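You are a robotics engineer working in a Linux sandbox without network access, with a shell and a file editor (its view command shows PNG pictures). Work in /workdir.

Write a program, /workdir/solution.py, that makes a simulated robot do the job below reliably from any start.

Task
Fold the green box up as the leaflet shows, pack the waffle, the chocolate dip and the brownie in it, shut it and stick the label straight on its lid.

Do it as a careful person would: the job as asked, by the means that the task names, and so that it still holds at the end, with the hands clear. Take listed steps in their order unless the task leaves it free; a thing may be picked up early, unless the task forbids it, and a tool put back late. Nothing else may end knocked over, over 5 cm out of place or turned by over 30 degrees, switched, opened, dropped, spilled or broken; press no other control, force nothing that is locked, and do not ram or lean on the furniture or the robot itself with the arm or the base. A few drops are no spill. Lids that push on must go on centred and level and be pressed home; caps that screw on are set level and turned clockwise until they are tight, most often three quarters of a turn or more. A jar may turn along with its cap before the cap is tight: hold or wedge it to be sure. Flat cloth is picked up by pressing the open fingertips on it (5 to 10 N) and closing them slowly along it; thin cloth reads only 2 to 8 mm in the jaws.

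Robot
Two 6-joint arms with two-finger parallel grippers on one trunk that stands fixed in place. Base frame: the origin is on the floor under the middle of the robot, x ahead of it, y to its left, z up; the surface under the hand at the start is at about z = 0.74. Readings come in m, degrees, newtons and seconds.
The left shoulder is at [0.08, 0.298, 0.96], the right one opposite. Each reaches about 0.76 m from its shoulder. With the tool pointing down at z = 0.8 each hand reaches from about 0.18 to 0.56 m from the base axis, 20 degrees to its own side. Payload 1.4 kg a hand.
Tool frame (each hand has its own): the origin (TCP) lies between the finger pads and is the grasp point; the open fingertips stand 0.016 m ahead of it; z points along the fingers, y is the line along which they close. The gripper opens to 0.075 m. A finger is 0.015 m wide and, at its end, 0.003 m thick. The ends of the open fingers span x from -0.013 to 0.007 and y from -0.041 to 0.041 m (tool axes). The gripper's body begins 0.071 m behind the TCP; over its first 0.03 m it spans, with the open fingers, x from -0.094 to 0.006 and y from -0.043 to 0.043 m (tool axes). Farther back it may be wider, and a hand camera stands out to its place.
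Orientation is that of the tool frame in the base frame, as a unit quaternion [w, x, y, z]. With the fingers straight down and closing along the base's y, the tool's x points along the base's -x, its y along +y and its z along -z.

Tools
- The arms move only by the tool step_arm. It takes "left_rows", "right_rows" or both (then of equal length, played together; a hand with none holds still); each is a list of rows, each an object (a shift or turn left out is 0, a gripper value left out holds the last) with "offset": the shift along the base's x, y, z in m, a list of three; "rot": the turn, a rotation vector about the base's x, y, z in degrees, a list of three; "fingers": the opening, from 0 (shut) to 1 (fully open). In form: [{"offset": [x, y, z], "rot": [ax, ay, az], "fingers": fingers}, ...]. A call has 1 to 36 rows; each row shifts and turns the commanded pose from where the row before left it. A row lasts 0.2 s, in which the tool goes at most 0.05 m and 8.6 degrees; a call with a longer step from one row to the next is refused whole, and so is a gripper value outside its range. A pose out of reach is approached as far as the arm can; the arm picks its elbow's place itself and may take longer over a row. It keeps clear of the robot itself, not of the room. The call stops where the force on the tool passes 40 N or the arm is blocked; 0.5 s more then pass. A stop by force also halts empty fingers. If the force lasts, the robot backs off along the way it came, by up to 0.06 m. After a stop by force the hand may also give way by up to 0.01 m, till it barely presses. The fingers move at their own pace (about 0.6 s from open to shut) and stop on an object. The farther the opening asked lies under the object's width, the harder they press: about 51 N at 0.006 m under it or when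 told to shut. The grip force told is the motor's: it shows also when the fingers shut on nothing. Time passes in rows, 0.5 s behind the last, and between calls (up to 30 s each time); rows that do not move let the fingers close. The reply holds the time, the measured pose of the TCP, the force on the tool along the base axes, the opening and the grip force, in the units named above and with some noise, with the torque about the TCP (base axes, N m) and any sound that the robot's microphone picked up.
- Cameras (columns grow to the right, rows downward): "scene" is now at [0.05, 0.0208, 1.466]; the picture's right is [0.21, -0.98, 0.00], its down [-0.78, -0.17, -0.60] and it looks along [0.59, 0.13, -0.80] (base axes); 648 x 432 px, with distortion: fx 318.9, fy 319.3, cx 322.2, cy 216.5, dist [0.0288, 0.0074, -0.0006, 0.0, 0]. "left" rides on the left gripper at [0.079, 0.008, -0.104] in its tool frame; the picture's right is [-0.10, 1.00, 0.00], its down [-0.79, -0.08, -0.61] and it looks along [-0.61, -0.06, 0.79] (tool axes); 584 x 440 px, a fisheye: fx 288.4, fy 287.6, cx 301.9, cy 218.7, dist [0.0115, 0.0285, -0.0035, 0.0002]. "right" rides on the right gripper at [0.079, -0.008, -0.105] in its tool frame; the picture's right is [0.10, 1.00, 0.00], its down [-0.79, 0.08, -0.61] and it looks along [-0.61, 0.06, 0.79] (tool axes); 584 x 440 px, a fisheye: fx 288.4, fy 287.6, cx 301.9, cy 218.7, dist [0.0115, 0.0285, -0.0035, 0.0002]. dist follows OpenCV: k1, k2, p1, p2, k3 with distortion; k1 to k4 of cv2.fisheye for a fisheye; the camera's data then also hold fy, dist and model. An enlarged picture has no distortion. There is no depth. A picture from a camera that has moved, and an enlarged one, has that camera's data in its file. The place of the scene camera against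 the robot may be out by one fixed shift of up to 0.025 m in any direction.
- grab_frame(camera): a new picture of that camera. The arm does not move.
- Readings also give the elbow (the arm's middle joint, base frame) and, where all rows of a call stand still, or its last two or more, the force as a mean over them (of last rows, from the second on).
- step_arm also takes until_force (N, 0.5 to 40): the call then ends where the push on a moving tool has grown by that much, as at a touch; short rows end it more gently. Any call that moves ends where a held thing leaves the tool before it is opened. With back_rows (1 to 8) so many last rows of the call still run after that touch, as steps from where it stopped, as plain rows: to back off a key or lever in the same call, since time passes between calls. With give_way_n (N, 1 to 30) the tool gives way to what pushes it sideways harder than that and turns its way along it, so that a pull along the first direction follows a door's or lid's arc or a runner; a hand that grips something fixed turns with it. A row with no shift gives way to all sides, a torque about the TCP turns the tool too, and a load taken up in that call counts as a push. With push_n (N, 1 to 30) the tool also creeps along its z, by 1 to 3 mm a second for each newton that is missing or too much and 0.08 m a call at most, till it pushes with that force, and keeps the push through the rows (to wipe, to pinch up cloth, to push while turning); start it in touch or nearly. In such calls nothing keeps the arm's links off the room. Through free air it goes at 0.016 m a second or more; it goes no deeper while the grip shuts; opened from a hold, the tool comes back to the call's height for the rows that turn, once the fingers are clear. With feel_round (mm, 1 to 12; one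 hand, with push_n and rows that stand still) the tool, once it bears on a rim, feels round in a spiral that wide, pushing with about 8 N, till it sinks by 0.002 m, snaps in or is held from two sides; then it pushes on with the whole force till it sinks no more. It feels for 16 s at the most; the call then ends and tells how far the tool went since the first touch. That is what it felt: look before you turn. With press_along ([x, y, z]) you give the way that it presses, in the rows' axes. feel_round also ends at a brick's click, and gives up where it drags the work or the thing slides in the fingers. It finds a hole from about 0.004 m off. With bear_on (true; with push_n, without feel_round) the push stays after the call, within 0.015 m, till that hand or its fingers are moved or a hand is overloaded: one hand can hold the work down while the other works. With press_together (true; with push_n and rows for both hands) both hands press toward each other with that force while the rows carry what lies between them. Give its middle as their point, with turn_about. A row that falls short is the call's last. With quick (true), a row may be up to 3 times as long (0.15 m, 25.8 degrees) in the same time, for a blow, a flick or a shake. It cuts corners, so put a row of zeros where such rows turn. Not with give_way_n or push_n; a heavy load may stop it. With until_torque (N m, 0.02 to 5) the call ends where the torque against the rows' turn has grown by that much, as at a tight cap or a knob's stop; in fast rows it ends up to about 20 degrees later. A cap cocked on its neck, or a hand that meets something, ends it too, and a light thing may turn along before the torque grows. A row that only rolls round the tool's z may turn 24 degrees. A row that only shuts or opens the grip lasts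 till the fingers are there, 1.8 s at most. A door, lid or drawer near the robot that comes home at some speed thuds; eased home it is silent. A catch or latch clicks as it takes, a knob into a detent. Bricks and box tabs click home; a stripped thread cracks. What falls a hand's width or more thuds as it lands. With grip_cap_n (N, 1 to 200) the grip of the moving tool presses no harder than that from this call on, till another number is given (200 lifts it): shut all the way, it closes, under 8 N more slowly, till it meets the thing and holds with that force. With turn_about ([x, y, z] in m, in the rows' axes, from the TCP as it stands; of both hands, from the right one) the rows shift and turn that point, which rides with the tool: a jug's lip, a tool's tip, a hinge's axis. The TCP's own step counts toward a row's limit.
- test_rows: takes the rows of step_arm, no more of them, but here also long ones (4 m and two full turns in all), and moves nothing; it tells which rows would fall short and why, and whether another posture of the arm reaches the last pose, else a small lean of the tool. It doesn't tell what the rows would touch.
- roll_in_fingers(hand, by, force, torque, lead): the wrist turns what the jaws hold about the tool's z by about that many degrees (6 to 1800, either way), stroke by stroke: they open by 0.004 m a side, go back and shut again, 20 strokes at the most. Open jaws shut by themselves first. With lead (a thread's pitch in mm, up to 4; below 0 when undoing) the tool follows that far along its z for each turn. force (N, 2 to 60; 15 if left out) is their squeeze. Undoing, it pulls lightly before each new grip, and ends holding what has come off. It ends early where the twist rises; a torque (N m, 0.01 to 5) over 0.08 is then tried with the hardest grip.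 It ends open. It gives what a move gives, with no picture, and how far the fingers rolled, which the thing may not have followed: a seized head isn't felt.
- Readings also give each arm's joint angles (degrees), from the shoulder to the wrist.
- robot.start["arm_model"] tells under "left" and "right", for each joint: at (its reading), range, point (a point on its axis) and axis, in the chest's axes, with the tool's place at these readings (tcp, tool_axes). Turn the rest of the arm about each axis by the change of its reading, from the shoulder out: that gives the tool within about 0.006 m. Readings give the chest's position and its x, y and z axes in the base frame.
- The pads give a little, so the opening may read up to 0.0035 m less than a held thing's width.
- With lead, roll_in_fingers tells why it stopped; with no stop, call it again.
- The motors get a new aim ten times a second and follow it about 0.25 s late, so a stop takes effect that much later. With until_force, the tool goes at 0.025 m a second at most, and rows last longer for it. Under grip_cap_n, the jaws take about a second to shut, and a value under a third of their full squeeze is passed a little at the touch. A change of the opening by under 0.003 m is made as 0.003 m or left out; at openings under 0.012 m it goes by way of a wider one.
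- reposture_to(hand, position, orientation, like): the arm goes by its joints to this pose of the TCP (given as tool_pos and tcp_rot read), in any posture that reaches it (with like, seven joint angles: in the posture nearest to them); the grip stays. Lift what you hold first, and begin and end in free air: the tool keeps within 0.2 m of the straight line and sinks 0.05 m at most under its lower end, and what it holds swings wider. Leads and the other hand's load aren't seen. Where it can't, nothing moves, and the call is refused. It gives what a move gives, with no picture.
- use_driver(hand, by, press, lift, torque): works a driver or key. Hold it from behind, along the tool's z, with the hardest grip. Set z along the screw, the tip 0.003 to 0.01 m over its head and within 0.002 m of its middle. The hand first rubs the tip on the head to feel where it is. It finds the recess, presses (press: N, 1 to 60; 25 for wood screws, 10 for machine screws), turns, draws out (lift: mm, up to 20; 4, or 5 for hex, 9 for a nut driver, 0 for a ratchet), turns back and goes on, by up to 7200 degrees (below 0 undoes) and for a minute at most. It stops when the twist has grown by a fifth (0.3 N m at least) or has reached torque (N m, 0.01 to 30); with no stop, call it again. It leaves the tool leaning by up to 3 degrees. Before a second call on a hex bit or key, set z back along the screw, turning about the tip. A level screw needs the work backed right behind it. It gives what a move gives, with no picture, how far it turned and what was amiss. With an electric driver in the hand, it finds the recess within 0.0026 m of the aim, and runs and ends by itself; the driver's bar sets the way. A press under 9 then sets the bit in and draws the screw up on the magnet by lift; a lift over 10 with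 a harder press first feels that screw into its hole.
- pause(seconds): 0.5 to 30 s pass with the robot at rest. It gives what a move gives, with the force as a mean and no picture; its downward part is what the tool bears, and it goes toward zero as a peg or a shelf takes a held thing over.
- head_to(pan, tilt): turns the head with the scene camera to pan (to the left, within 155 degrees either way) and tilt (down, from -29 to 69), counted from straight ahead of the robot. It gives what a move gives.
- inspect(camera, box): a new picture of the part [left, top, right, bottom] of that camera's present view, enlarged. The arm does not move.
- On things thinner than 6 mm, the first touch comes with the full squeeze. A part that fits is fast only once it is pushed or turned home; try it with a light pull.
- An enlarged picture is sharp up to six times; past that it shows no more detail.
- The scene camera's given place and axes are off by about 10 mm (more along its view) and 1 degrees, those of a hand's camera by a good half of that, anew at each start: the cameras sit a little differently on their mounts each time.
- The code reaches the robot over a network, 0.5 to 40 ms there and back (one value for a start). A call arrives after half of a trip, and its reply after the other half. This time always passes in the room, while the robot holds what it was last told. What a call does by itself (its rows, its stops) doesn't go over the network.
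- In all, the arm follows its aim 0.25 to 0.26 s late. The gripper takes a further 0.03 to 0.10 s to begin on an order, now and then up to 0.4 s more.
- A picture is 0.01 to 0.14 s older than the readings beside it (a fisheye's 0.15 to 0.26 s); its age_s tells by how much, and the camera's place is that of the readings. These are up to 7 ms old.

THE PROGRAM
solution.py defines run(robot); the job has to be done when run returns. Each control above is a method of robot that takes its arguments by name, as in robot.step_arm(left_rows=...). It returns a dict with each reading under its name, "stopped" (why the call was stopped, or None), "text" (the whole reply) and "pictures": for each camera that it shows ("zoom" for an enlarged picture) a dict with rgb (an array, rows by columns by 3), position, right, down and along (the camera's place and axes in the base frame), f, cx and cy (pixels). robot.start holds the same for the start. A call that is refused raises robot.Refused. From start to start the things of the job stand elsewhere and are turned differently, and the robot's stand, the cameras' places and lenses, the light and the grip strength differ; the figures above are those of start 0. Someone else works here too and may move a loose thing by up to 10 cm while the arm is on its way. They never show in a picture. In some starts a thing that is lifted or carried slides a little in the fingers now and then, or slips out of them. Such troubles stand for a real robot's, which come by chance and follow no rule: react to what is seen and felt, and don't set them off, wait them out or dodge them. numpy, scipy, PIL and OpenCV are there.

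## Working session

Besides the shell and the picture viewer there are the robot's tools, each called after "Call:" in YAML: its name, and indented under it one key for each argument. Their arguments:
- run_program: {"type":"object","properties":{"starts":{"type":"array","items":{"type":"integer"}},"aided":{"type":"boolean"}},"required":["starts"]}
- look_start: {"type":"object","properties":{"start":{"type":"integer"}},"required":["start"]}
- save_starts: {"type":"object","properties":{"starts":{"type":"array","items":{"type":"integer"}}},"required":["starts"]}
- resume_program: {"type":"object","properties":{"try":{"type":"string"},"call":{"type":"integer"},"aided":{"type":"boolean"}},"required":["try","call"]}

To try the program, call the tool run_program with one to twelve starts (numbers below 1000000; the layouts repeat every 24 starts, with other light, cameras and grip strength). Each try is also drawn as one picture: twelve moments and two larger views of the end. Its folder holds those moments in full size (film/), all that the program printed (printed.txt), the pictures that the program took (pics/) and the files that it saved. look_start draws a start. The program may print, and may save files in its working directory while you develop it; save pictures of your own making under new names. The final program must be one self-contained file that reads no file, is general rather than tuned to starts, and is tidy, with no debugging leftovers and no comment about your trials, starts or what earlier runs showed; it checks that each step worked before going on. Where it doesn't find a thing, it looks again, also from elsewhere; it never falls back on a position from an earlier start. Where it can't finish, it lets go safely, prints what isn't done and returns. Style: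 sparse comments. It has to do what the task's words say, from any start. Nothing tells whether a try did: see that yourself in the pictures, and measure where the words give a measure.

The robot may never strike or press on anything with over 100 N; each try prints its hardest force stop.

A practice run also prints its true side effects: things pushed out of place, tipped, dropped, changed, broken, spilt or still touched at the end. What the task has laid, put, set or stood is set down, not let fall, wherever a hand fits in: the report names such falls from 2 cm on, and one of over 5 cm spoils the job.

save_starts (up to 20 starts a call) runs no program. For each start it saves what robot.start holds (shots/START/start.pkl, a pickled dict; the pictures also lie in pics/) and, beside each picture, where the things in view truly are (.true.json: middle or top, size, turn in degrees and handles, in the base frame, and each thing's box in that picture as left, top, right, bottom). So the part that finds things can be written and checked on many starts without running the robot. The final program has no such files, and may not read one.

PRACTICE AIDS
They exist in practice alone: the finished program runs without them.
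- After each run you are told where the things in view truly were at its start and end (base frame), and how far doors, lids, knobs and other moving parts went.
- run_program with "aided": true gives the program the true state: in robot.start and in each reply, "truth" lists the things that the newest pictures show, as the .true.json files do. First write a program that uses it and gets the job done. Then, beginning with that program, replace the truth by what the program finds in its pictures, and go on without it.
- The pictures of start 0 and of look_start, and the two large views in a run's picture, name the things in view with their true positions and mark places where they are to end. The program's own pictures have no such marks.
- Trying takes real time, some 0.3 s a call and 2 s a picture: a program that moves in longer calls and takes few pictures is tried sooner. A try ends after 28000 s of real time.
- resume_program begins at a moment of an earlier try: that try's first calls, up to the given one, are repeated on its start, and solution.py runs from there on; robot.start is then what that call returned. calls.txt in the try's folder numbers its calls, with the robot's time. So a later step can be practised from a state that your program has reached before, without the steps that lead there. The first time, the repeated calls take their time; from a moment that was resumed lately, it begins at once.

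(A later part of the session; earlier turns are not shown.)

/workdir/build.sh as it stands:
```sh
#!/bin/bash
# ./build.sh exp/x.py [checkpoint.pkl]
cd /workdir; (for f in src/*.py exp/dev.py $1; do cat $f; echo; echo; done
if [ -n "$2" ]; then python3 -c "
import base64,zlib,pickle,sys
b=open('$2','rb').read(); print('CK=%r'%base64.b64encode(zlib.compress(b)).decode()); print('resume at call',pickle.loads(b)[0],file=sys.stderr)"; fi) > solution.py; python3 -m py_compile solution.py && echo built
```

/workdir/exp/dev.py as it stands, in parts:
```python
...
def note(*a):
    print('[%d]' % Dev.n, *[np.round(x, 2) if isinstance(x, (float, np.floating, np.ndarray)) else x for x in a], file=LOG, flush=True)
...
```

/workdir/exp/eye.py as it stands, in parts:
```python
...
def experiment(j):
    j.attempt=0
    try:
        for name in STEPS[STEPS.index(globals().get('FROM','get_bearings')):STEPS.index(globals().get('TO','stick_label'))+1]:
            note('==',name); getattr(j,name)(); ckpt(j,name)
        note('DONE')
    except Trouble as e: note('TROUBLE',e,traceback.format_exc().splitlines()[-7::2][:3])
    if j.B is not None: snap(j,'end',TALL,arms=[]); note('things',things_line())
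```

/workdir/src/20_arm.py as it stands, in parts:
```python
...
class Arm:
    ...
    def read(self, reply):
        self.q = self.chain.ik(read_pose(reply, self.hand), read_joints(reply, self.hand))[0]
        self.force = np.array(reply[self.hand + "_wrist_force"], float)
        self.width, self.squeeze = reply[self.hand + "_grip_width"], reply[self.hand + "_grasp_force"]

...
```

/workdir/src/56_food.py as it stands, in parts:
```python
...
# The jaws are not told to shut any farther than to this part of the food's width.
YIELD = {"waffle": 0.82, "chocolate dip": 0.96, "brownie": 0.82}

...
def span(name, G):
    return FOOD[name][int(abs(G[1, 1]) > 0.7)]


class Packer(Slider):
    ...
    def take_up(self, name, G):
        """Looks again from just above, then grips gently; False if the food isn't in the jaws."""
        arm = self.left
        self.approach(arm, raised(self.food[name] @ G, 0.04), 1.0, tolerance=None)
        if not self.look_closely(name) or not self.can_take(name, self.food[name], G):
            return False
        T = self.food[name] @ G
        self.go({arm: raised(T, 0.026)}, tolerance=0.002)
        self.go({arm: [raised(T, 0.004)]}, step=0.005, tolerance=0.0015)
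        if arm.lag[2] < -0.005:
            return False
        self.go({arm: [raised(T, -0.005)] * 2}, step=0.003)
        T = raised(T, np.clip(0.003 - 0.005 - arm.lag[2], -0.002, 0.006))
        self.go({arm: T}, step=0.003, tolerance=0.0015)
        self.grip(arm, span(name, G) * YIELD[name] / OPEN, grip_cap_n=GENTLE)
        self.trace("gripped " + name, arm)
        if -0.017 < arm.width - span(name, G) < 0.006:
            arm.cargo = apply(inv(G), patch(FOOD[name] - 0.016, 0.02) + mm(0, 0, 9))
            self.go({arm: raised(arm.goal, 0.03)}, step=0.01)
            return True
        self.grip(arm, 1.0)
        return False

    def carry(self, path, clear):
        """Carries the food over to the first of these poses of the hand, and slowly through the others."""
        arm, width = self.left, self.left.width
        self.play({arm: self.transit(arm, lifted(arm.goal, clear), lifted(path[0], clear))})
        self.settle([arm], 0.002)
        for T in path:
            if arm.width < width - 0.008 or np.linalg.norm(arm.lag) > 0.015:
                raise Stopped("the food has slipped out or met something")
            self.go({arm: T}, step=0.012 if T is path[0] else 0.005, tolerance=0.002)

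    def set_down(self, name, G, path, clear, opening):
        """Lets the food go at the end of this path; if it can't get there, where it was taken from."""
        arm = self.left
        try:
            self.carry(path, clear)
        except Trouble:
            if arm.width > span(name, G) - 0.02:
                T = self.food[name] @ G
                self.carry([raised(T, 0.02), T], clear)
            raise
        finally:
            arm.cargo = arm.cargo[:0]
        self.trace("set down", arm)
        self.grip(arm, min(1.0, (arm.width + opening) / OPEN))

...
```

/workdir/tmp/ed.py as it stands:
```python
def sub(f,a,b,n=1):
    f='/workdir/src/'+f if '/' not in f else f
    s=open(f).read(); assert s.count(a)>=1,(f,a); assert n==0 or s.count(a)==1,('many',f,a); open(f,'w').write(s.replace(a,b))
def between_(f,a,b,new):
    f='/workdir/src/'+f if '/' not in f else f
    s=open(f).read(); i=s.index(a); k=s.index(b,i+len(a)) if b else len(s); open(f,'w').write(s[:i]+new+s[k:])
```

Call:
run_program:
  starts: [0,1,4,8,9,11]
  aided: true

```text
start 0: the program ran to its end; ended at 267 s after 164 calls; force stops 0; side effects: none; picture: runs/084_start0/film.png
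truly, at the start (base frame, m): green box middle [0.432, 0.085, 0.741], turned -76.0 degrees; waffle middle [0.457, 0.403, 0.749], turned 129.0 degrees; green box inside top [0.435, 0.086, 0.743], turned -76.0 degrees; chocolate dip middle [0.32, 0.573, 0.748], turned -28.0 degrees; brownie middle [0.336, 0.398, 0.748], turned 170.0 degrees; label middle [0.402, -0.283, 0.815], turned -84.0 degrees; label feeder middle [0.439, -0.279, 0.777], turned -84.0 degrees; green box left inner wall middle [0.379, 0.29, 0.741], turned to 0.0 degrees (shut 90.0, open 0.0); green box left front ear middle [0.309, 0.185, 0.741], turned to -0.0 degrees (shut 90.0, open 0.0); green box left wall top middle [0.388, 0.255, 0.741], turned to 0.0 degrees (shut 90.0, open 0.0); green box left outer wall middle [0.397, 0.219, 0.741], turned to 0.0 degrees (shut 90.0, open 0.0); green box left back ear middle [0.491, 0.233, 0.741], turned to 0.0 degrees (shut 90.0, open 0.0); green box front wall middle [0.339, 0.062, 0.741], turned to 0.0 degrees (shut 90.0, open 0.0); green box right inner wall middle [0.485, -0.119, 0.741], turned to 0.0 degrees (shut 90.0, open 0.0); green box back wall middle [0.524, 0.109, 0.741], turned to -0.0 degrees (shut 90.0, open 0.0); green box right front ear middle [0.372, -0.062, 0.741], turned to -0.0 degrees (shut 90.0, open 0.0)
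truly, at the end (base frame, m): green box middle [0.432, 0.085, 0.741], turned -76.0 degrees; waffle middle [0.456, 0.4, 0.749], turned 129.0 degrees; green box inside top [0.435, 0.086, 0.743], turned -76.0 degrees; chocolate dip middle [0.319, 0.572, 0.748], turned -29.0 degrees; brownie middle [0.314, 0.495, 0.748], turned 171.0 degrees; label middle [0.402, -0.283, 0.815], turned -84.0 degrees; green box left inner wall middle [0.379, 0.29, 0.741], turned to 0.0 degrees (shut 90.0, open 0.0); green box left wall top middle [0.388, 0.255, 0.741], turned to 0.0 degrees (shut 90.0, open 0.0); green box left outer wall middle [0.397, 0.219, 0.741], turned to 0.0 degrees (shut 90.0, open 0.0); green box left front ear middle [0.309, 0.185, 0.741], turned to -0.0 degrees (shut 90.0, open 0.0); green box left back ear middle [0.491, 0.233, 0.741], turned to 0.0 degrees (shut 90.0, open 0.0); green box left lid wing middle [0.586, 0.247, 0.741], turned to 0.0 degrees (shut 90.0, open 0.0); green box front wall middle [0.339, 0.062, 0.741], turned to 0.0 degrees (shut 90.0, open 0.0); green box back wall middle [0.524, 0.109, 0.741], turned to -0.0 degrees (shut 90.0, open 0.0); label feeder middle [0.439, -0.279, 0.777], turned -84.0 degrees; green box lid middle [0.615, 0.133, 0.741], turned to -0.0 degrees (shut 90.0, open 0.0)
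truly, parts that move: green box left inner wall turns from 90 (shut) to 0 (open) degrees: 0 at the start, 0 to 0 on the way, 0 at the end; green box left front ear turns from 90 (shut) to 0 (open) degrees: -0 at the start, -0 to -0 on the way, -0 at the end; green box left wall top turns from 90 (shut) to 0 (open) degrees: 0 at the start, 0 to 0 on the way, 0 at the end; green box left outer wall turns from 90 (shut) to 0 (open) degrees: 0 at the start, 0 to 0 on the way, 0 at the end; green box left back ear turns from 90 (shut) to 0 (open) degrees: 0 at the start, 0 to 0 on the way, 0 at the end; green box front wall turns from 90 (shut) to 0 (open) degrees: 0 at the start, 0 to 0 on the way, 0 at the end; green box right inner wall turns from 90 (shut) to 0 (open) degrees: 0 at the start, 0 to 0 on the way, 0 at the end; green box back wall turns from 90 (shut) to 0 (open) degrees: -0 at the start, -0 to -0 on the way, -0 at the end

start 1: the program ran to its end; ended at 375 s after 233 calls; force stops 0; side effects: none; picture: runs/084_start1/film.png
truly, at the start (base frame, m): green box middle [0.412, 0.06, 0.741], turned -147.0 degrees; waffle middle [0.518, 0.432, 0.749], turned 133.0 degrees; green box inside top [0.414, 0.056, 0.743], turned -147.0 degrees; chocolate dip middle [0.34, 0.303, 0.748], turned 6.0 degrees; brownie middle [0.26, 0.512, 0.748], turned -56.0 degrees; label middle [0.467, -0.302, 0.815], turned -122.0 degrees; label feeder middle [0.499, -0.322, 0.777], turned -122.0 degrees; green box right lid wing middle [0.415, -0.164, 0.741], turned to 0.0 degrees (shut 90.0, open 0.0); green box front wall middle [0.36, 0.14, 0.741], turned to 0.0 degrees (shut 90.0, open 0.0); green box left front ear middle [0.468, 0.208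, 0.741], turned to -0.0 degrees (shut 90.0, open 0.0); green box right front ear middle [0.254, 0.07, 0.741], turned to -0.0 degrees (shut 90.0, open 0.0); green box right back ear middle [0.355, -0.088, 0.741], turned to 0.0 degrees (shut 90.0, open 0.0); green box tuck flap middle [0.562, -0.176, 0.741], turned to -0.0 degrees (shut 90.0, open 0.0); green box right inner wall middle [0.234, -0.054, 0.741], turned to 0.0 degrees (shut 90.0, open 0.0); green box right wall top middle [0.264, -0.034, 0.741], turned to 0.0 degrees (shut 90.0, open 0.0); green box lid middle [0.514, -0.1, 0.741], turned to -0.0 degrees (shut 90.0, open 0.0)
truly, at the end (base frame, m): green box middle [0.412, 0.06, 0.741], turned -147.0 degrees; waffle middle [0.517, 0.428, 0.749], turned 132.0 degrees; green box inside top [0.414, 0.056, 0.743], turned -147.0 degrees; chocolate dip middle [0.337, 0.304, 0.748], turned 6.0 degrees; brownie middle [0.257, 0.51, 0.748], turned -57.0 degrees; label middle [0.467, -0.302, 0.815], turned -122.0 degrees; label feeder middle [0.499, -0.322, 0.777], turned -122.0 degrees; green box left front ear middle [0.468, 0.208, 0.741], turned to -0.0 degrees (shut 90.0, open 0.0); green box right lid wing middle [0.415, -0.164, 0.741], turned to 0.0 degrees (shut 90.0, open 0.0); green box front wall middle [0.36, 0.14, 0.741], turned to 0.0 degrees (shut 90.0, open 0.0)
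truly, parts that move: green box right lid wing turns from 90 (shut) to 0 (open) degrees: 0 at the start, 0 to 0 on the way, 0 at the end; green box front wall turns from 90 (shut) to 0 (open) degrees: 0 at the start, 0 to 0 on the way, 0 at the end; green box left front ear turns from 90 (shut) to 0 (open) degrees: -0 at the start, -0 to -0 on the way, -0 at the end; green box right front ear turns from 90 (shut) to 0 (open) degrees: -0 at the start, -0 to -0 on the way, -0 at the end; green box right back ear turns from 90 (shut) to 0 (open) degrees: 0 at the start, 0 to 0 on the way, 0 at the end; green box tuck flap turns from 90 (shut) to 0 (open) degrees: -0 at the start, -0 to -0 on the way, -0 at the end; green box right inner wall turns from 90 (shut) to 0 (open) degrees: 0 at the start, 0 to 0 on the way, 0 at the end; green box right wall top turns from 90 (shut) to 0 (open) degrees: 0 at the start, 0 to 0 on the way, 0 at the end

start 4: the program ran to its end; ended at 354 s after 229 calls; force stops 0; side effects: none; picture: runs/084_start4/film.png
truly, at the start (base frame, m): green box middle [0.465, -0.068, 0.741], turned -49.0 degrees; waffle middle [0.615, 0.276, 0.749], turned -153.0 degrees; green box inside top [0.468, -0.066, 0.743], turned -49.0 degrees; chocolate dip middle [0.406, 0.312, 0.748], turned 69.0 degrees; brownie middle [0.42, 0.2, 0.748], turned 177.0 degrees; label middle [0.491, -0.455, 0.815], turned -99.0 degrees; green box left inner wall middle [0.327, 0.092, 0.741], turned to 0.0 degrees (shut 90.0, open 0.0); green box left wall top middle [0.351, 0.064, 0.741], turned to 0.0 degrees (shut 90.0, open 0.0); label feeder middle [0.528, -0.461, 0.777], turned -99.0 degrees; green box left outer wall middle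 [0.375, 0.036, 0.741], turned to 0.0 degrees (shut 90.0, open 0.0); green box left front ear middle [0.31, -0.033, 0.741], turned to -0.0 degrees (shut 90.0, open 0.0); green box left back ear middle [0.453, 0.09, 0.741], turned to 0.0 degrees (shut 90.0, open 0.0); green box left lid wing middle [0.532, 0.145, 0.741], turned to 0.0 degrees (shut 90.0, open 0.0); green box front wall middle [0.393, -0.13, 0.741], turned to 0.0 degrees (shut 90.0, open 0.0); green box back wall middle [0.537, -0.006, 0.741], turned to -0.0 degrees (shut 90.0, open 0.0); green box right front ear middle [0.477, -0.226, 0.741], turned to -0.0 degrees (shut 90.0, open 0.0)
truly, at the end (base frame, m): green box middle [0.465, -0.068, 0.741], turned -49.0 degrees; waffle middle [0.616, 0.278, 0.749], turned -153.0 degrees; green box inside top [0.468, -0.066, 0.743], turned -49.0 degrees; chocolate dip middle [0.405, 0.31, 0.748], turned 68.0 degrees; brownie middle [0.417, 0.198, 0.748], turned 177.0 degrees; label middle [0.491, -0.455, 0.815], turned -99.0 degrees; label feeder middle [0.528, -0.461, 0.777], turned -99.0 degrees; green box right front ear middle [0.477, -0.226, 0.741], turned to -0.0 degrees (shut 90.0, open 0.0)
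truly, parts that move: green box left inner wall turns from 90 (shut) to 0 (open) degrees: 0 at the start, 0 to 0 on the way, 0 at the end; green box left wall top turns from 90 (shut) to 0 (open) degrees: 0 at the start, 0 to 0 on the way, 0 at the end; green box left outer wall turns from 90 (shut) to 0 (open) degrees: 0 at the start, 0 to 0 on the way, 0 at the end; green box left front ear turns from 90 (shut) to 0 (open) degrees: -0 at the start, -0 to -0 on the way, -0 at the end; green box left back ear turns from 90 (shut) to 0 (open) degrees: 0 at the start, 0 to 0 on the way, 0 at the end; green box left lid wing turns from 90 (shut) to 0 (open) degrees: 0 at the start, 0 to 0 on the way, 0 at the end; green box front wall turns from 90 (shut) to 0 (open) degrees: 0 at the start, 0 to 0 on the way, 0 at the end; green box back wall turns from 90 (shut) to 0 (open) degrees: -0 at the start, -0 to -0 on the way, -0 at the end

start 8: the program ran to its end; ended at 67 s after 47 calls; force stops 0; side effects: none; picture: runs/084_start8/film.png
truly, at the start (base frame, m): green box middle [0.393, -0.035, 0.741], turned -96.0 degrees; waffle middle [0.613, 0.253, 0.749], turned 59.0 degrees; green box inside top [0.397, -0.035, 0.743], turned -96.0 degrees; chocolate dip middle [0.513, 0.387, 0.748], turned 101.0 degrees; brownie middle [0.4, 0.296, 0.748], turned 111.0 degrees; label middle [0.363, -0.458, 0.815], turned -65.0 degrees; green box right front ear middle [0.286, -0.151, 0.741], turned to -0.0 degrees (shut 90.0, open 0.0); green box front wall middle [0.299, -0.024, 0.741], turned to 0.0 degrees (shut 90.0, open 0.0); green box right outer wall middle [0.379, -0.171, 0.741], turned to 0.0 degrees (shut 90.0, open 0.0); green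 box right wall top middle [0.375, -0.208, 0.741], turned to 0.0 degrees (shut 90.0, open 0.0); green box right inner wall middle [0.371, -0.245, 0.741], turned to 0.0 degrees (shut 90.0, open 0.0); green box right back ear middle [0.473, -0.172, 0.741], turned to 0.0 degrees (shut 90.0, open 0.0); green box left front ear middle [0.313, 0.102, 0.741], turned to -0.0 degrees (shut 90.0, open 0.0); green box back wall middle [0.488, -0.045, 0.741], turned to -0.0 degrees (shut 90.0, open 0.0); green box left wall top middle [0.412, 0.139, 0.741], turned to 0.0 degrees (shut 90.0, open 0.0); green box left outer wall middle [0.408, 0.102, 0.741], turned to 0.0 degrees (shut 90.0, open 0.0)
truly, at the end (base frame, m): green box middle [0.393, -0.035, 0.741], turned -96.0 degrees; waffle middle [0.669, 0.204, 0.749], turned 59.0 degrees; green box inside top [0.397, -0.035, 0.743], turned -96.0 degrees; chocolate dip middle [0.513, 0.387, 0.748], turned 101.0 degrees; brownie middle [0.4, 0.296, 0.748], turned 111.0 degrees; label middle [0.363, -0.458, 0.815], turned -65.0 degrees; green box left lid wing middle [0.595, 0.062, 0.741], turned to 0.0 degrees (shut 90.0, open 0.0); green box left back ear middle [0.501, 0.082, 0.741], turned to 0.0 degrees (shut 90.0, open 0.0); green box left inner wall middle [0.416, 0.176, 0.741], turned to 0.0 degrees (shut 90.0, open 0.0); green box left wall top middle [0.412, 0.139, 0.741], turned to 0.0 degrees (shut 90.0, open 0.0); green box left outer wall middle [0.408, 0.102, 0.741], turned to 0.0 degrees (shut 90.0, open 0.0); label feeder middle [0.398, -0.441, 0.777], turned -65.0 degrees; green box lid middle [0.582, -0.055, 0.741], turned to -0.0 degrees (shut 90.0, open 0.0); green box tuck flap middle [0.671, -0.065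, 0.741], turned to -0.0 degrees (shut 90.0, open 0.0); green box back wall middle [0.488, -0.045, 0.741], turned to -0.0 degrees (shut 90.0, open 0.0); leaflet middle [0.874, 0.037, 0.873], turned -75.0 degrees
truly, parts that move: green box right front ear turns from 90 (shut) to 0 (open) degrees: -0 at the start, -0 to -0 on the way, -0 at the end; green box front wall turns from 90 (shut) to 0 (open) degrees: 0 at the start, 0 to 0 on the way, 0 at the end; green box right outer wall turns from 90 (shut) to 0 (open) degrees: 0 at the start, 0 to 0 on the way, 0 at the end; green box right wall top turns from 90 (shut) to 0 (open) degrees: 0 at the start, 0 to 0 on the way, 0 at the end; green box right inner wall turns from 90 (shut) to 0 (open) degrees: 0 at the start, 0 to 0 on the way, 0 at the end; green box right back ear turns from 90 (shut) to 0 (open) degrees: 0 at the start, 0 to 0 on the way, 0 at the end; green box left front ear turns from 90 (shut) to 0 (open) degrees: -0 at the start, -0 to -0 on the way, -0 at the end; green box back wall turns from 90 (shut) to 0 (open) degrees: -0 at the start, -0 to -0 on the way, -0 at the end

start 9: the program ran to its end; ended at 289 s after 177 calls; force stops 0; side effects: none; picture: runs/084_start9/film.png
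truly, at the start (base frame, m): green box middle [0.397, -0.025, 0.741], turned -87.0 degrees; waffle middle [0.607, 0.253, 0.749], turned -78.0 degrees; green box inside top [0.401, -0.025, 0.743], turned -87.0 degrees; chocolate dip middle [0.5, 0.401, 0.748], turned 154.0 degrees; brownie middle [0.375, 0.326, 0.748], turned -4.0 degrees; label middle [0.546, -0.444, 0.815], turned -97.0 degrees; green box right front ear middle [0.31, -0.158, 0.741], turned to -0.0 degrees (shut 90.0, open 0.0); green box front wall middle [0.301, -0.031, 0.741], turned to 0.0 degrees (shut 90.0, open 0.0); green box right outer wall middle [0.405, -0.163, 0.741], turned to 0.0 degrees (shut 90.0, open 0.0); green box right wall top middle [0.407, -0.2, 0.741], turned to 0.0 degrees (shut 90.0, open 0.0); green box right inner wall middle [0.409, -0.237, 0.741], turned to 0.0 degrees (shut 90.0, open 0.0); green box right back ear middle [0.498, -0.147, 0.741], turned to 0.0 degrees (shut 90.0, open 0.0); green box back wall middle [0.492, -0.02, 0.741], turned to -0.0 degrees (shut 90.0, open 0.0); green box left front ear middle [0.295, 0.096, 0.741], turned to -0.0 degrees (shut 90.0, open 0.0); green box left outer wall middle [0.389, 0.112, 0.741], turned to 0.0 degrees (shut 90.0, open 0.0); green box left wall top middle [0.386, 0.149, 0.741], turned to 0.0 degrees (shut 90.0, open 0.0)
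truly, at the end (base frame, m): green box middle [0.397, -0.025, 0.741], turned -87.0 degrees; waffle middle [0.607, 0.253, 0.749], turned -78.0 degrees; green box inside top [0.401, -0.025, 0.743], turned -87.0 degrees; chocolate dip middle [0.503, 0.401, 0.748], turned 156.0 degrees; brownie middle [0.373, 0.322, 0.748], turned -4.0 degrees; label middle [0.546, -0.444, 0.815], turned -97.0 degrees; green box right inner wall middle [0.409, -0.237, 0.741], turned to 0.0 degrees (shut 90.0, open 0.0); green box left inner wall middle [0.384, 0.186, 0.741], turned to 0.0 degrees (shut 90.0, open 0.0); green box right wall top middle [0.407, -0.2, 0.741], turned to 0.0 degrees (shut 90.0, open 0.0); label feeder middle [0.583, -0.449, 0.777], turned -97.0 degrees; green box right front ear middle [0.31, -0.158, 0.741], turned to -0.0 degrees (shut 90.0, open 0.0); green box right outer wall middle [0.405, -0.163, 0.741], turned to 0.0 degrees (shut 90.0, open 0.0); green box left wall top middle [0.386, 0.149, 0.741], turned to 0.0 degrees (shut 90.0, open 0.0)
truly, parts that move: green box right front ear turns from 90 (shut) to 0 (open) degrees: -0 at the start, -0 to -0 on the way, -0 at the end; green box front wall turns from 90 (shut) to 0 (open) degrees: 0 at the start, 0 to 0 on the way, 0 at the end; green box right outer wall turns from 90 (shut) to 0 (open) degrees: 0 at the start, 0 to 0 on the way, 0 at the end; green box right wall top turns from 90 (shut) to 0 (open) degrees: 0 at the start, 0 to 0 on the way, 0 at the end; green box right inner wall turns from 90 (shut) to 0 (open) degrees: 0 at the start, 0 to 0 on the way, 0 at the end; green box right back ear turns from 90 (shut) to 0 (open) degrees: 0 at the start, 0 to 0 on the way, 0 at the end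; green box back wall turns from 90 (shut) to 0 (open) degrees: -0 at the start, -0 to -0 on the way, -0 at the end; green box left front ear turns from 90 (shut) to 0 (open) degrees: -0 at the start, -0 to -0 on the way, -0 at the end

start 11: the program ran to its end; ended at 383 s after 232 calls; force stops 0; side effects: none; picture: runs/084_start11/film.png
truly, at the start (base frame, m): green box middle [0.448, -0.016, 0.741], turned -63.0 degrees; waffle middle [0.581, 0.381, 0.749], turned -44.0 degrees; green box inside top [0.452, -0.014, 0.743], turned -63.0 degrees; chocolate dip middle [0.414, 0.352, 0.748], turned -133.0 degrees; brownie middle [0.294, 0.272, 0.748], turned -159.0 degrees; label middle [0.438, -0.421, 0.815], turned -57.0 degrees; green box front wall middle [0.363, -0.058, 0.741], turned to 0.0 degrees (shut 90.0, open 0.0); green box right front ear middle [0.421, -0.172, 0.741], turned to -0.0 degrees (shut 90.0, open 0.0); green box left front ear middle [0.307, 0.056, 0.741], turned to -0.0 degrees (shut 90.0, open 0.0); green box right outer wall middle [0.51, -0.139, 0.741], turned to 0.0 degrees (shut 90.0, open 0.0); green box right wall top middle [0.527, -0.172, 0.741], turned to 0.0 degrees (shut 90.0, open 0.0); green box left outer wall middle [0.387, 0.107, 0.741], turned to 0.0 degrees (shut 90.0, open 0.0); green box right inner wall middle [0.543, -0.205, 0.741], turned to 0.0 degrees (shut 90.0, open 0.0); green box left wall top middle [0.37, 0.141, 0.741], turned to 0.0 degrees (shut 90.0, open 0.0); green box back wall middle [0.534, 0.027, 0.741], turned to -0.0 degrees (shut 90.0, open 0.0); green box right back ear middle [0.589, -0.088, 0.741], turned to 0.0 degrees (shut 90.0, open 0.0)
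truly, at the end (base frame, m): green box middle [0.448, -0.016, 0.741], turned -63.0 degrees; waffle middle [0.581, 0.378, 0.749], turned -45.0 degrees; green box inside top [0.452, -0.014, 0.743], turned -63.0 degrees; chocolate dip middle [0.413, 0.347, 0.748], turned -137.0 degrees; brownie middle [0.286, 0.271, 0.748], turned -160.0 degrees; label middle [0.438, -0.421, 0.815], turned -57.0 degrees; label feeder middle [0.47, -0.4, 0.777], turned -57.0 degrees; green box left inner wall middle [0.353, 0.173, 0.741], turned to 0.0 degrees (shut 90.0, open 0.0); green box right front ear middle [0.421, -0.172, 0.741], turned to -0.0 degrees (shut 90.0, open 0.0); green box left wall top middle [0.37, 0.141, 0.741], turned to 0.0 degrees (shut 90.0, open 0.0)
truly, parts that move: green box front wall turns from 90 (shut) to 0 (open) degrees: 0 at the start, 0 to 0 on the way, 0 at the end; green box right front ear turns from 90 (shut) to 0 (open) degrees: -0 at the start, -0 to -0 on the way, -0 at the end; green box left front ear turns from 90 (shut) to 0 (open) degrees: -0 at the start, -0 to -0 on the way, -0 at the end; green box right outer wall turns from 90 (shut) to 0 (open) degrees: 0 at the start, 0 to 0 on the way, 0 at the end; green box right wall top turns from 90 (shut) to 0 (open) degrees: 0 at the start, 0 to 0 on the way, 0 at the end; green box left outer wall turns from 90 (shut) to 0 (open) degrees: 0 at the start, 0 to 0 on the way, 0 at the end; green box right inner wall turns from 90 (shut) to 0 (open) degrees: 0 at the start, 0 to 0 on the way, 0 at the end; green box left wall top turns from 90 (shut) to 0 (open) degrees: 0 at the start, 0 to 0 on the way, 0 at the end
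```

```bash
cd /workdir; for d in runs/084*; do echo "## $d"; grep -a "MODE\|empty\|>\|no grasp\|close\|Error" $d/log.txt | cut -c1-330; grep -a "gripped" $d/log.txt | sed 's/.* F / F /' | tr '\n' ' '; echo; done
```

```text
## runs/084_start0
[45] MODE 0
[47] close waffle 0.80 [-0.  8. -0.] -0.2
[103] waffle 0.06 48.7/4.8>48.4/3.7 48.4/3.5>48.4/3.5 48.4/3.9>48.4/3.6 48.7/4.0>48.6/4.1 47.7/4.4>47.7/4.5 48.3/4.1>48.2/3.8 48.4/3.9>48.4/4.1 48.4/3.4>48.4/3.6 48.4/4.7>48.2/3.8 48.4/3.6>48.4/3.6 48.4/4.2>48.2/4.7 48.4/4.2>48.4/4.0 47.7/4.4>47.7/4.6 47.7/4.9>47.7/3.9
[105] empty 43.8 0.0
[108] close chocolate dip 0.87 [-0. 10.  2.] 1.5
[159] chocolate dip 0.05 51.0/6.6>51.0/6.3 51.0/6.6>51.0/6.5 51.1/6.9>51.1/6.8 51.1/6.6>51.1/6.4 51.1/6.0>51.1/6.2 51.1/6.0>51.1/6.1 51.1/5.9>51.1/5.7 51.1/5.6>51.1/6.6 51.1/6.5>51.1/6.3 51.1/6.7>51.1/6.4 51.1/6.4>51.1/6.4 51.5/3.0>51.5/2.2 51.5/3.1>51.5/2.5 51.2/3.9>51.2/4.4
[161] empty 44.9 0.0
[164] close brownie -0.00 [0. 0. 0.] 0.0
KeyError: 'brownie'
 F [-0.  3. -0.] g3.7 w48  F [ 1.  0. -2.] g4.0 w48  F [0. 0. 0.] g6.8 w51  F [ 0.  1. -3.] g6.6 w51 
## runs/084_start1
[45] MODE 1
[47] close waffle 0.78 [ 3.  9. -1.] 0.3
[107] waffle 0.06 48.5/4.3>48.5/4.7 48.1/4.0>48.1/4.6 48.1/4.3>48.5/4.6 48.1/4.7>48.1/4.4 48.1/4.0>48.1/4.1 48.1/4.0>48.1/4.5 48.5/4.4>48.5/4.4 48.5/4.0>48.5/4.3 48.5/4.2>48.5/4.3 48.5/4.8>48.5/4.6 48.5/4.6>48.1/4.3 48.5/4.1>48.5/4.5 48.5/4.9>48.5/4.5 48.5/4.7>48.5/4.4
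[109] empty 44.0 0.0
[112] close chocolate dip 0.84 [ 2.  4. -4.] 0.8
[169] chocolate dip 0.05 51.4/2.9>51.4/3.5 51.4/3.5>51.4/3.1 51.4/3.5>51.4/2.5 51.4/2.8>51.4/2.8 51.4/2.4>51.4/2.7 51.4/3.0>51.4/2.9 51.4/2.6>51.4/2.9 51.1/7.6>51.1/7.6 51.4/2.9>51.4/3.0 51.4/2.2>51.4/2.6 51.4/3.3>51.4/3.0 51.4/2.6>51.4/2.7 51.4/3.2>51.4/3.0 51.4/2.8>51.4/3.4
[171] empty 45.1 0.1
[174] close brownie 0.80 [-1.  9. -2.] 0.7
[230] brownie 0.04 40.0/3.1>40.0/2.7 40.0/3.3>40.0/2.9 40.0/3.2>40.0/3.0 40.0/3.0>40.0/3.4 40.0/2.7>40.0/3.0 38.1/4.2>38.1/5.0 40.0/3.0>40.0/3.1 40.0/3.3>40.0/3.4 40.0/3.3>40.0/3.4 40.0/4.0>40.0/3.0 40.0/2.9>40.0/3.1 40.0/3.0>40.0/2.7 40.0/3.4>40.0/2.6 40.0/3.5>40.0/2.9
[232] empty 44.0 0.0
 F [-4.  0.  0.] g4.1 w48  F [ 0.  0. -2.] g4.1 w48  F [ 1. -0.  0.] g6.7 w51  F [-2. -0. -2.] g7.2 w51  F [ 0. -0.  0.] g3.2 w39  F [ 0.  1. -2.] g2.9 w39 
## runs/084_start11
[45] MODE 0
[47] close waffle 0.69 [7. 1. 3.] -0.6
[105] waffle 0.06 47.3/4.5>47.6/4.8 48.3/4.4>48.3/3.9 48.3/4.3>48.3/3.9 48.3/3.8>48.3/3.7 48.6/3.3>48.6/3.4 48.3/3.7>48.3/4.1 48.3/4.0>48.3/4.2 48.3/3.9>48.3/4.1 48.6/5.3>48.3/4.1 48.3/3.8>48.3/3.7 48.3/3.5>48.3/4.0 48.3/4.2>48.3/4.0 48.3/4.6>48.3/4.1 48.6/5.0>48.3/3.5
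[107] empty 45.1 0.0
[110] close chocolate dip 0.87 [3. 5. 1.] -1.6
[166] chocolate dip 0.05 51.4/2.0>51.4/2.5 51.4/2.4>51.4/2.6 51.1/7.1>51.1/6.8 51.4/2.9>51.4/2.9 51.4/4.2>51.4/3.9 51.4/3.3>51.4/3.5 51.1/6.7>51.1/7.4 50.8/5.6>50.8/5.3 51.1/4.1>51.1/3.5 50.8/7.9>50.8/6.7 51.1/6.4>51.1/5.9 50.8/7.2>50.8/7.5 50.8/7.2>50.8/7.0 50.8/5.6>50.8/6.1
[168] empty 43.7 0.0
[171] close brownie 0.82 [-0.  7. -1.] 0.5
[229] brownie 0.04 39.9/2.6>39.9/3.0 39.9/2.8>39.9/2.9 38.1/4.9>38.1/4.7 39.9/3.1>39.9/2.4 38.1/5.0>38.1/4.5 40.3/2.3>40.3/2.7 39.9/3.1>39.9/3.1 40.3/2.9>39.9/2.2 39.9/3.2>39.9/2.6 39.9/2.9>39.9/2.8 38.1/4.6>38.1/4.7 40.3/2.6>40.3/2.0 39.9/2.8>39.9/2.7 39.9/3.3>39.9/2.8
[231] empty 44.1 0.1
 F [-1. -1. -0.] g5.1 w48  F [ 1.  2. -2.] g4.7 w48  F [1. 3. 0.] g5.7 w51  F [-1.  1. -2.] g6.5 w51  F [-0.  0. -1.] g4.6 w38  F [ 0. -0. -3.] g4.6 w38 
## runs/084_start4
[45] MODE 0
[47] close waffle 0.65 [-0.  2. -0.] -0.9
[102] waffle 0.06 47.5/4.7>47.5/4.3 47.5/4.5>47.5/4.4 47.8/6.2>47.5/4.8 47.5/4.6>47.5/4.6 47.5/5.1>47.5/5.0 48.3/3.9>48.3/3.7 48.6/4.2>48.3/3.7 48.3/4.1>48.3/3.5 48.6/4.2>48.3/4.3 48.6/4.0>48.6/3.5 48.6/4.6>48.6/3.9 48.3/3.8>48.3/4.2 48.6/4.0>48.6/3.8 47.5/4.4>47.5/4.9
[104] empty 43.5 0.1
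[107] close chocolate dip 0.89 [ 2.  5. -1.] 0.9
[165] chocolate dip 0.05 51.0/6.6>51.0/6.2 51.0/6.4>51.0/6.3 51.0/6.3>51.0/6.4 51.0/7.0>51.0/6.4 51.0/6.0>51.0/6.1 51.0/6.4>51.0/6.6 51.0/6.2>51.0/6.4 51.6/2.1>51.3/4.8 51.6/2.3>51.6/2.4 51.6/2.6>51.6/2.2 51.0/7.9>51.0/8.8 51.6/2.9>51.6/3.0 51.3/4.2>51.3/4.3 51.0/6.5>51.0/5.8
[167] empty 45.1 0.1
[170] close brownie 0.82 [ 1.  7. -4.] -0.2
[226] brownie 0.06 55.6/4.7>55.4/4.3 57.2/3.4>57.0/3.1 55.6/7.3>55.1/4.2 57.2/2.5>57.0/3.0 58.3/2.4>55.1/4.7 58.3/1.9>55.1/4.7 57.0/2.7>57.0/2.8 57.2/2.5>57.0/2.8 56.4/3.1>56.4/3.8 58.1/2.6>55.1/5.3 57.0/2.3>57.0/2.6 57.0/2.0>57.2/3.2 58.3/2.5>55.1/4.9 57.0/3.0>57.0/3.3
[228] empty 45.1 0.1
 F [3. 3. 0.] g4.3 w48  F [-0.  0. -2.] g4.1 w48  F [-1. -2.  2.] g7.5 w51  F [ 0. -1. -3.] g8.0 w51  F [ 1. -0.  1.] g5.2 w55  F [ 1.  0. -2.] g4.9 w55 
## runs/084_start8
[45] MODE 1
[47] close waffle -0.00 [-0. -0. -0.] 0.0
KeyError: 'waffle'

## runs/084_start9
[45] MODE 1
[47] close waffle 0.77 [10.  3.  2.] -0.4
[50] close chocolate dip 0.79 [ 4.  6. -1.] 3.8
[106] chocolate dip 0.05 51.2/6.1>51.2/6.2 51.2/7.2>51.2/6.2 51.2/6.6>51.2/6.7 51.2/6.4>51.2/7.0 51.2/7.0>51.2/6.8 51.2/6.7>51.2/6.3 51.2/6.6>51.2/6.5 51.2/7.1>51.2/6.7 51.2/6.8>51.2/6.8 51.2/6.9>51.2/7.2 51.2/7.0>51.2/6.6 51.2/7.1>51.2/7.4 51.2/6.9>51.2/6.6 51.2/6.6>51.2/7.2
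[108] empty 45.2 0.1
[111] close brownie 0.77 [ 3.  6. -4.] -1.1
[174] brownie 0.04 38.0/3.6>38.0/4.0 36.8/5.4>36.8/5.8 38.0/3.4>38.0/3.7 39.2/3.3>39.2/2.6 36.8/5.4>36.8/5.1 38.0/3.6>38.0/4.1 38.0/3.4>38.0/4.1 36.8/4.9>36.8/5.1 36.8/4.9>36.8/5.6 39.2/3.2>39.2/3.1 36.8/5.2>36.8/5.4 37.2/7.0>36.8/5.3 38.0/3.4>38.0/4.2 37.2/6.2>36.8/5.5
[176] empty 45.2 0.0
 F [-1. -2.  1.] g0.1 w75  F [ 1. -1.  2.] g6.4 w51  F [-1.  1. -2.] g6.5 w51  F [-1.  3. -0.] g5.0 w37  F [-1.  0. -3.] g5.3 w37 
```

```bash
cd /workdir && python3 - <<'E'
exec(open('/workdir/tmp/ed.py').read())
sub('src/56_food.py','{"waffle": 0.82, "chocolate dip": 0.96, "brownie": 0.82}','{"waffle": 0.875, "chocolate dip": 0.96, "brownie": 0.875}')
sub('src/56_food.py','if -0.017 < arm.width - span(name, G) < 0.006:','if arm.squeeze > 0.8 and arm.width < span(name, G) + 0.006:')
sub('src/56_food.py','''        arm, width = self.left, self.left.width
''','''        arm = self.left
''')
sub('src/56_food.py','if arm.width < width - 0.008 or','if arm.squeeze < 0.5 or')
sub('src/56_food.py','if arm.width > span(name, G) - 0.02:','if arm.squeeze > 0.5:')
sub('exp/eye.py',"note('==',name); getattr","note('==',name,'cpu %.0f'%time.process_time()); getattr")
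E
./build.sh exp/eye.py
```

```text
built
```

Call:
run_program:
  starts: [64,65,66,67,68,69,70,71,72,73,74,75]
  aided: true

```text
start 64: the program ran to its end; ended at 1329 s after 825 calls; force stops 2, the hardest at 40 N; side effects: box waffle broken; picture: runs/085_start64/film.png
truly, at the start (base frame, m): green box middle [0.481, 0.034, 0.741], turned -150.0 degrees; waffle middle [0.568, 0.347, 0.749], turned -28.0 degrees; green box inside top [0.483, 0.03, 0.743], turned -150.0 degrees; chocolate dip middle [0.375, 0.432, 0.748], turned 8.0 degrees; brownie middle [0.316, 0.316, 0.748], turned 173.0 degrees; label middle [0.313, -0.264, 0.815], turned -103.0 degrees; green box right inner wall middle [0.299, -0.073, 0.741], turned to 0.0 degrees (shut 90.0, open 0.0); green box right wall top middle [0.33, -0.055, 0.741], turned to 0.0 degrees (shut 90.0, open 0.0); green box right front ear middle [0.324, 0.05, 0.741], turned to -0.0 degrees (shut 90.0, open 0.0); green box right outer wall middle [0.363, -0.036, 0.741], turned to 0.0 degrees (shut 90.0, open 0.0); green box right back ear middle [0.419, -0.112, 0.741], turned to 0.0 degrees (shut 90.0, open 0.0); green box front wall middle [0.433, 0.116, 0.741], turned to 0.0 degrees (shut 90.0, open 0.0); label feeder middle [0.35, -0.273, 0.777], turned -103.0 degrees; green box left front ear middle [0.543, 0.18, 0.741], turned to -0.0 degrees (shut 90.0, open 0.0); green box back wall middle [0.53, -0.049, 0.741], turned to -0.0 degrees (shut 90.0, open 0.0); green box right lid wing middle [0.476, -0.19, 0.741], turned to 0.0 degrees (shut 90.0, open 0.0)
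truly, at the end (base frame, m): brownie middle [0.425, 0.049, 0.751], turned 89.0 degrees; label middle [0.443, -0.005, 0.809], turned -90.0 degrees; label feeder middle [0.35, -0.273, 0.777], turned -103.0 degrees; green box left wall top middle [0.443, 0.116, 0.81], turned to 84.4 degrees (shut 90.0, open 0.0)
truly, parts that move: green box right inner wall turns from 90 (shut) to 0 (open) degrees: 0 at the start, 0 to 111.3 on the way, 93.4 at the end; green box right wall top turns from 90 (shut) to 0 (open) degrees: 0 at the start, -0.3 to 94 on the way, 86 at the end; green box right front ear turns from 90 (shut) to 0 (open) degrees: -0 at the start, -78.9 to 172 on the way, 89.5 at the end; green box right outer wall turns from 90 (shut) to 0 (open) degrees: 0 at the start, -0.1 to 90.9 on the way, 89.6 at the end; green box right back ear turns from 90 (shut) to 0 (open) degrees: 0 at the start, 0 to 172 on the way, 89.6 at the end; green box front wall turns from 90 (shut) to 0 (open) degrees: 0 at the start, -0.1 to 162 on the way, 89.3 at the end; green box left front ear turns from 90 (shut) to 0 (open) degrees: -0 at the start, -78.9 to 172 on the way, 89.5 at the end; green box back wall turns from 90 (shut) to 0 (open) degrees: -0 at the start, -0 to 92.2 on the way, 91.1 at the end

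start 65: the program ran to its end; ended at 1186 s after 763 calls; force stops 0; side effects: waffle box right side is still touched; waffle box right inner is still touched; picture: runs/085_start65/film.png
truly, at the start (base frame, m): green box middle [0.479, -0.018, 0.741], turned -134.0 degrees; waffle middle [0.573, 0.286, 0.749], turned 78.0 degrees; green box inside top [0.482, -0.02, 0.743], turned -134.0 degrees; chocolate dip middle [0.322, 0.403, 0.748], turned 96.0 degrees; brownie middle [0.45, 0.238, 0.748], turned 65.0 degrees; label middle [0.484, -0.41, 0.815], turned -121.0 degrees; green box right front ear middle [0.323, -0.044, 0.741], turned to -0.0 degrees (shut 90.0, open 0.0); green box right wall top middle [0.358, -0.143, 0.741], turned to 0.0 degrees (shut 90.0, open 0.0); green box right outer wall middle [0.384, -0.116, 0.741], turned to 0.0 degrees (shut 90.0, open 0.0); green box right inner wall middle [0.332, -0.17, 0.741], turned to 0.0 degrees (shut 90.0, open 0.0); green box right back ear middle [0.459, -0.175, 0.741], turned to 0.0 degrees (shut 90.0, open 0.0); green box front wall middle [0.411, 0.049, 0.741], turned to 0.0 degrees (shut 90.0, open 0.0); green box back wall middle [0.548, -0.084, 0.741], turned to -0.0 degrees (shut 90.0, open 0.0); green box left front ear middle [0.5, 0.14, 0.741], turned to -0.0 degrees (shut 90.0, open 0.0); green box right lid wing middle [0.534, -0.234, 0.741], turned to 0.0 degrees (shut 90.0, open 0.0); green box lid middle [0.616, -0.149, 0.741], turned to -0.0 degrees (shut 90.0, open 0.0)
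truly, at the end (base frame, m): green box middle [0.441, 0.02, 0.741], turned -88.0 degrees; waffle middle [0.473, 0.029, 0.752], turned -88.0 degrees; green box inside top [0.445, 0.02, 0.743], turned -88.0 degrees; chocolate dip middle [0.423, -0.024, 0.753], turned 80.0 degrees; brownie middle [0.421, 0.053, 0.751], turned 92.0 degrees; label middle [0.484, -0.41, 0.815], turned -121.0 degrees; green box right front ear middle [0.411, -0.082, 0.774], turned to 89.6 degrees (shut 90.0, open 0.0); green box right wall top middle [0.445, -0.08, 0.81], turned to 88.5 degrees (shut 90.0, open 0.0); green box right inner wall middle [0.445, -0.077, 0.776], turned to 91.9 degrees (shut 90.0, open 0.0); green box right outer wall middle [0.445, -0.084, 0.776], turned to 89.6 degrees (shut 90.0, open 0.0); green box right lid wing middle [0.48, -0.072, 0.87], turned to 86.9 degrees (shut 90.0, open 0.0); green box front wall middle [0.38, 0.017, 0.775], turned to 89.5 degrees (shut 90.0, open 0.0); green box back wall middle [0.503, 0.022, 0.776], turned to 90.2 degrees (shut 90.0, open 0.0); green box lid middle [0.502, 0.022, 0.869], turned to 0.4 degrees (shut 90.0, open 0.0); green box left inner wall middle [0.438, 0.116, 0.777], turned to 97.1 degrees (shut 90.0, open 0.0); green box left wall top middle [0.438, 0.12, 0.81], turned to 82.2 degrees (shut 90.0, open 0.0)
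truly, parts that move: green box right front ear turns from 90 (shut) to 0 (open) degrees: -0 at the start, -78.9 to 172 on the way, 89.6 at the end; green box right wall top turns from 90 (shut) to 0 (open) degrees: 0 at the start, 0 to 95.5 on the way, 88.5 at the end; green box right outer wall turns from 90 (shut) to 0 (open) degrees: 0 at the start, -0.1 to 90.9 on the way, 89.6 at the end; green box right inner wall turns from 90 (shut) to 0 (open) degrees: 0 at the start, 0 to 110.5 on the way, 91.9 at the end; green box right back ear turns from 90 (shut) to 0 (open) degrees: 0 at the start, 0 to 172 on the way, 89.6 at the end; green box front wall turns from 90 (shut) to 0 (open) degrees: 0 at the start, 0 to 162 on the way, 89.5 at the end; green box back wall turns from 90 (shut) to 0 (open) degrees: -0 at the start, -0 to 92.2 on the way, 90.2 at the end; green box left front ear turns from 90 (shut) to 0 (open) degrees: -0 at the start, -78.9 to 172 on the way, 89.5 at the end

start 66: the program ran to its end; ended at 444 s after 246 calls; force stops 0; side effects: none; picture: runs/085_start66/film.png
truly, at the start (base frame, m): green box middle [0.403, 0.075, 0.741], turned -122.0 degrees; waffle middle [0.64, 0.273, 0.749], turned -68.0 degrees; green box inside top [0.407, 0.073, 0.743], turned -122.0 degrees; chocolate dip middle [0.495, 0.377, 0.748], turned 37.0 degrees; brownie middle [0.392, 0.342, 0.748], turned 45.0 degrees; label middle [0.479, -0.347, 0.815], turned -115.0 degrees; green box right wall top middle [0.31, -0.073, 0.741], turned to 0.0 degrees (shut 90.0, open 0.0); green box right outer wall middle [0.33, -0.042, 0.741], turned to 0.0 degrees (shut 90.0, open 0.0); green box right front ear middle [0.256, 0.017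, 0.741], turned to -0.0 degrees (shut 90.0, open 0.0); green box left front ear middle [0.391, 0.233, 0.741], turned to -0.0 degrees (shut 90.0, open 0.0); green box right inner wall middle [0.291, -0.104, 0.741], turned to 0.0 degrees (shut 90.0, open 0.0); green box front wall middle [0.323, 0.126, 0.741], turned to 0.0 degrees (shut 90.0, open 0.0); green box left outer wall middle [0.477, 0.191, 0.741], turned to 0.0 degrees (shut 90.0, open 0.0); green box right back ear middle [0.415, -0.083, 0.741], turned to 0.0 degrees (shut 90.0, open 0.0); green box left wall top middle [0.496, 0.223, 0.741], turned to 0.0 degrees (shut 90.0, open 0.0); green box left inner wall middle [0.516, 0.254, 0.741], turned to 0.0 degrees (shut 90.0, open 0.0)
truly, at the end (base frame, m): green box middle [0.403, 0.075, 0.741], turned -122.0 degrees; waffle middle [0.64, 0.273, 0.749], turned -68.0 degrees; green box inside top [0.407, 0.073, 0.743], turned -122.0 degrees; chocolate dip middle [0.495, 0.377, 0.748], turned 37.0 degrees; brownie middle [0.398, 0.35, 0.748], turned 44.0 degrees; label middle [0.479, -0.347, 0.815], turned -115.0 degrees; label feeder middle [0.513, -0.363, 0.777], turned -115.0 degrees; green box left front ear middle [0.391, 0.233, 0.741], turned to -0.0 degrees (shut 90.0, open 0.0); green box left inner wall middle [0.516, 0.254, 0.741], turned to 0.0 degrees (shut 90.0, open 0.0); green box left wall top middle [0.496, 0.223, 0.741], turned to 0.0 degrees (shut 90.0, open 0.0); green box front wall middle [0.323, 0.126, 0.741], turned to 0.0 degrees (shut 90.0, open 0.0); green box left outer wall middle [0.477, 0.191, 0.741], turned to 0.0 degrees (shut 90.0, open 0.0); green box right inner wall middle [0.291, -0.104, 0.741], turned to 0.0 degrees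 (shut 90.0, open 0.0)
truly, parts that move: green box right wall top turns from 90 (shut) to 0 (open) degrees: 0 at the start, 0 to 0 on the way, 0 at the end; green box right outer wall turns from 90 (shut) to 0 (open) degrees: 0 at the start, 0 to 0 on the way, 0 at the end; green box right front ear turns from 90 (shut) to 0 (open) degrees: -0 at the start, -0 to -0 on the way, -0 at the end; green box left front ear turns from 90 (shut) to 0 (open) degrees: -0 at the start, -0 to -0 on the way, -0 at the end; green box right inner wall turns from 90 (shut) to 0 (open) degrees: 0 at the start, 0 to 0 on the way, 0 at the end; green box front wall turns from 90 (shut) to 0 (open) degrees: 0 at the start, 0 to 0 on the way, 0 at the end; green box left outer wall turns from 90 (shut) to 0 (open) degrees: 0 at the start, 0 to 0 on the way, 0 at the end; green box right back ear turns from 90 (shut) to 0 (open) degrees: 0 at the start, 0 to 0 on the way, 0 at the end

start 67: the program ran to its end; ended at 1061 s after 646 calls; force stops 0; side effects: box waffle broken; waffle box left side is still touched; waffle box left inner is still touched; picture: runs/085_start67/film.png
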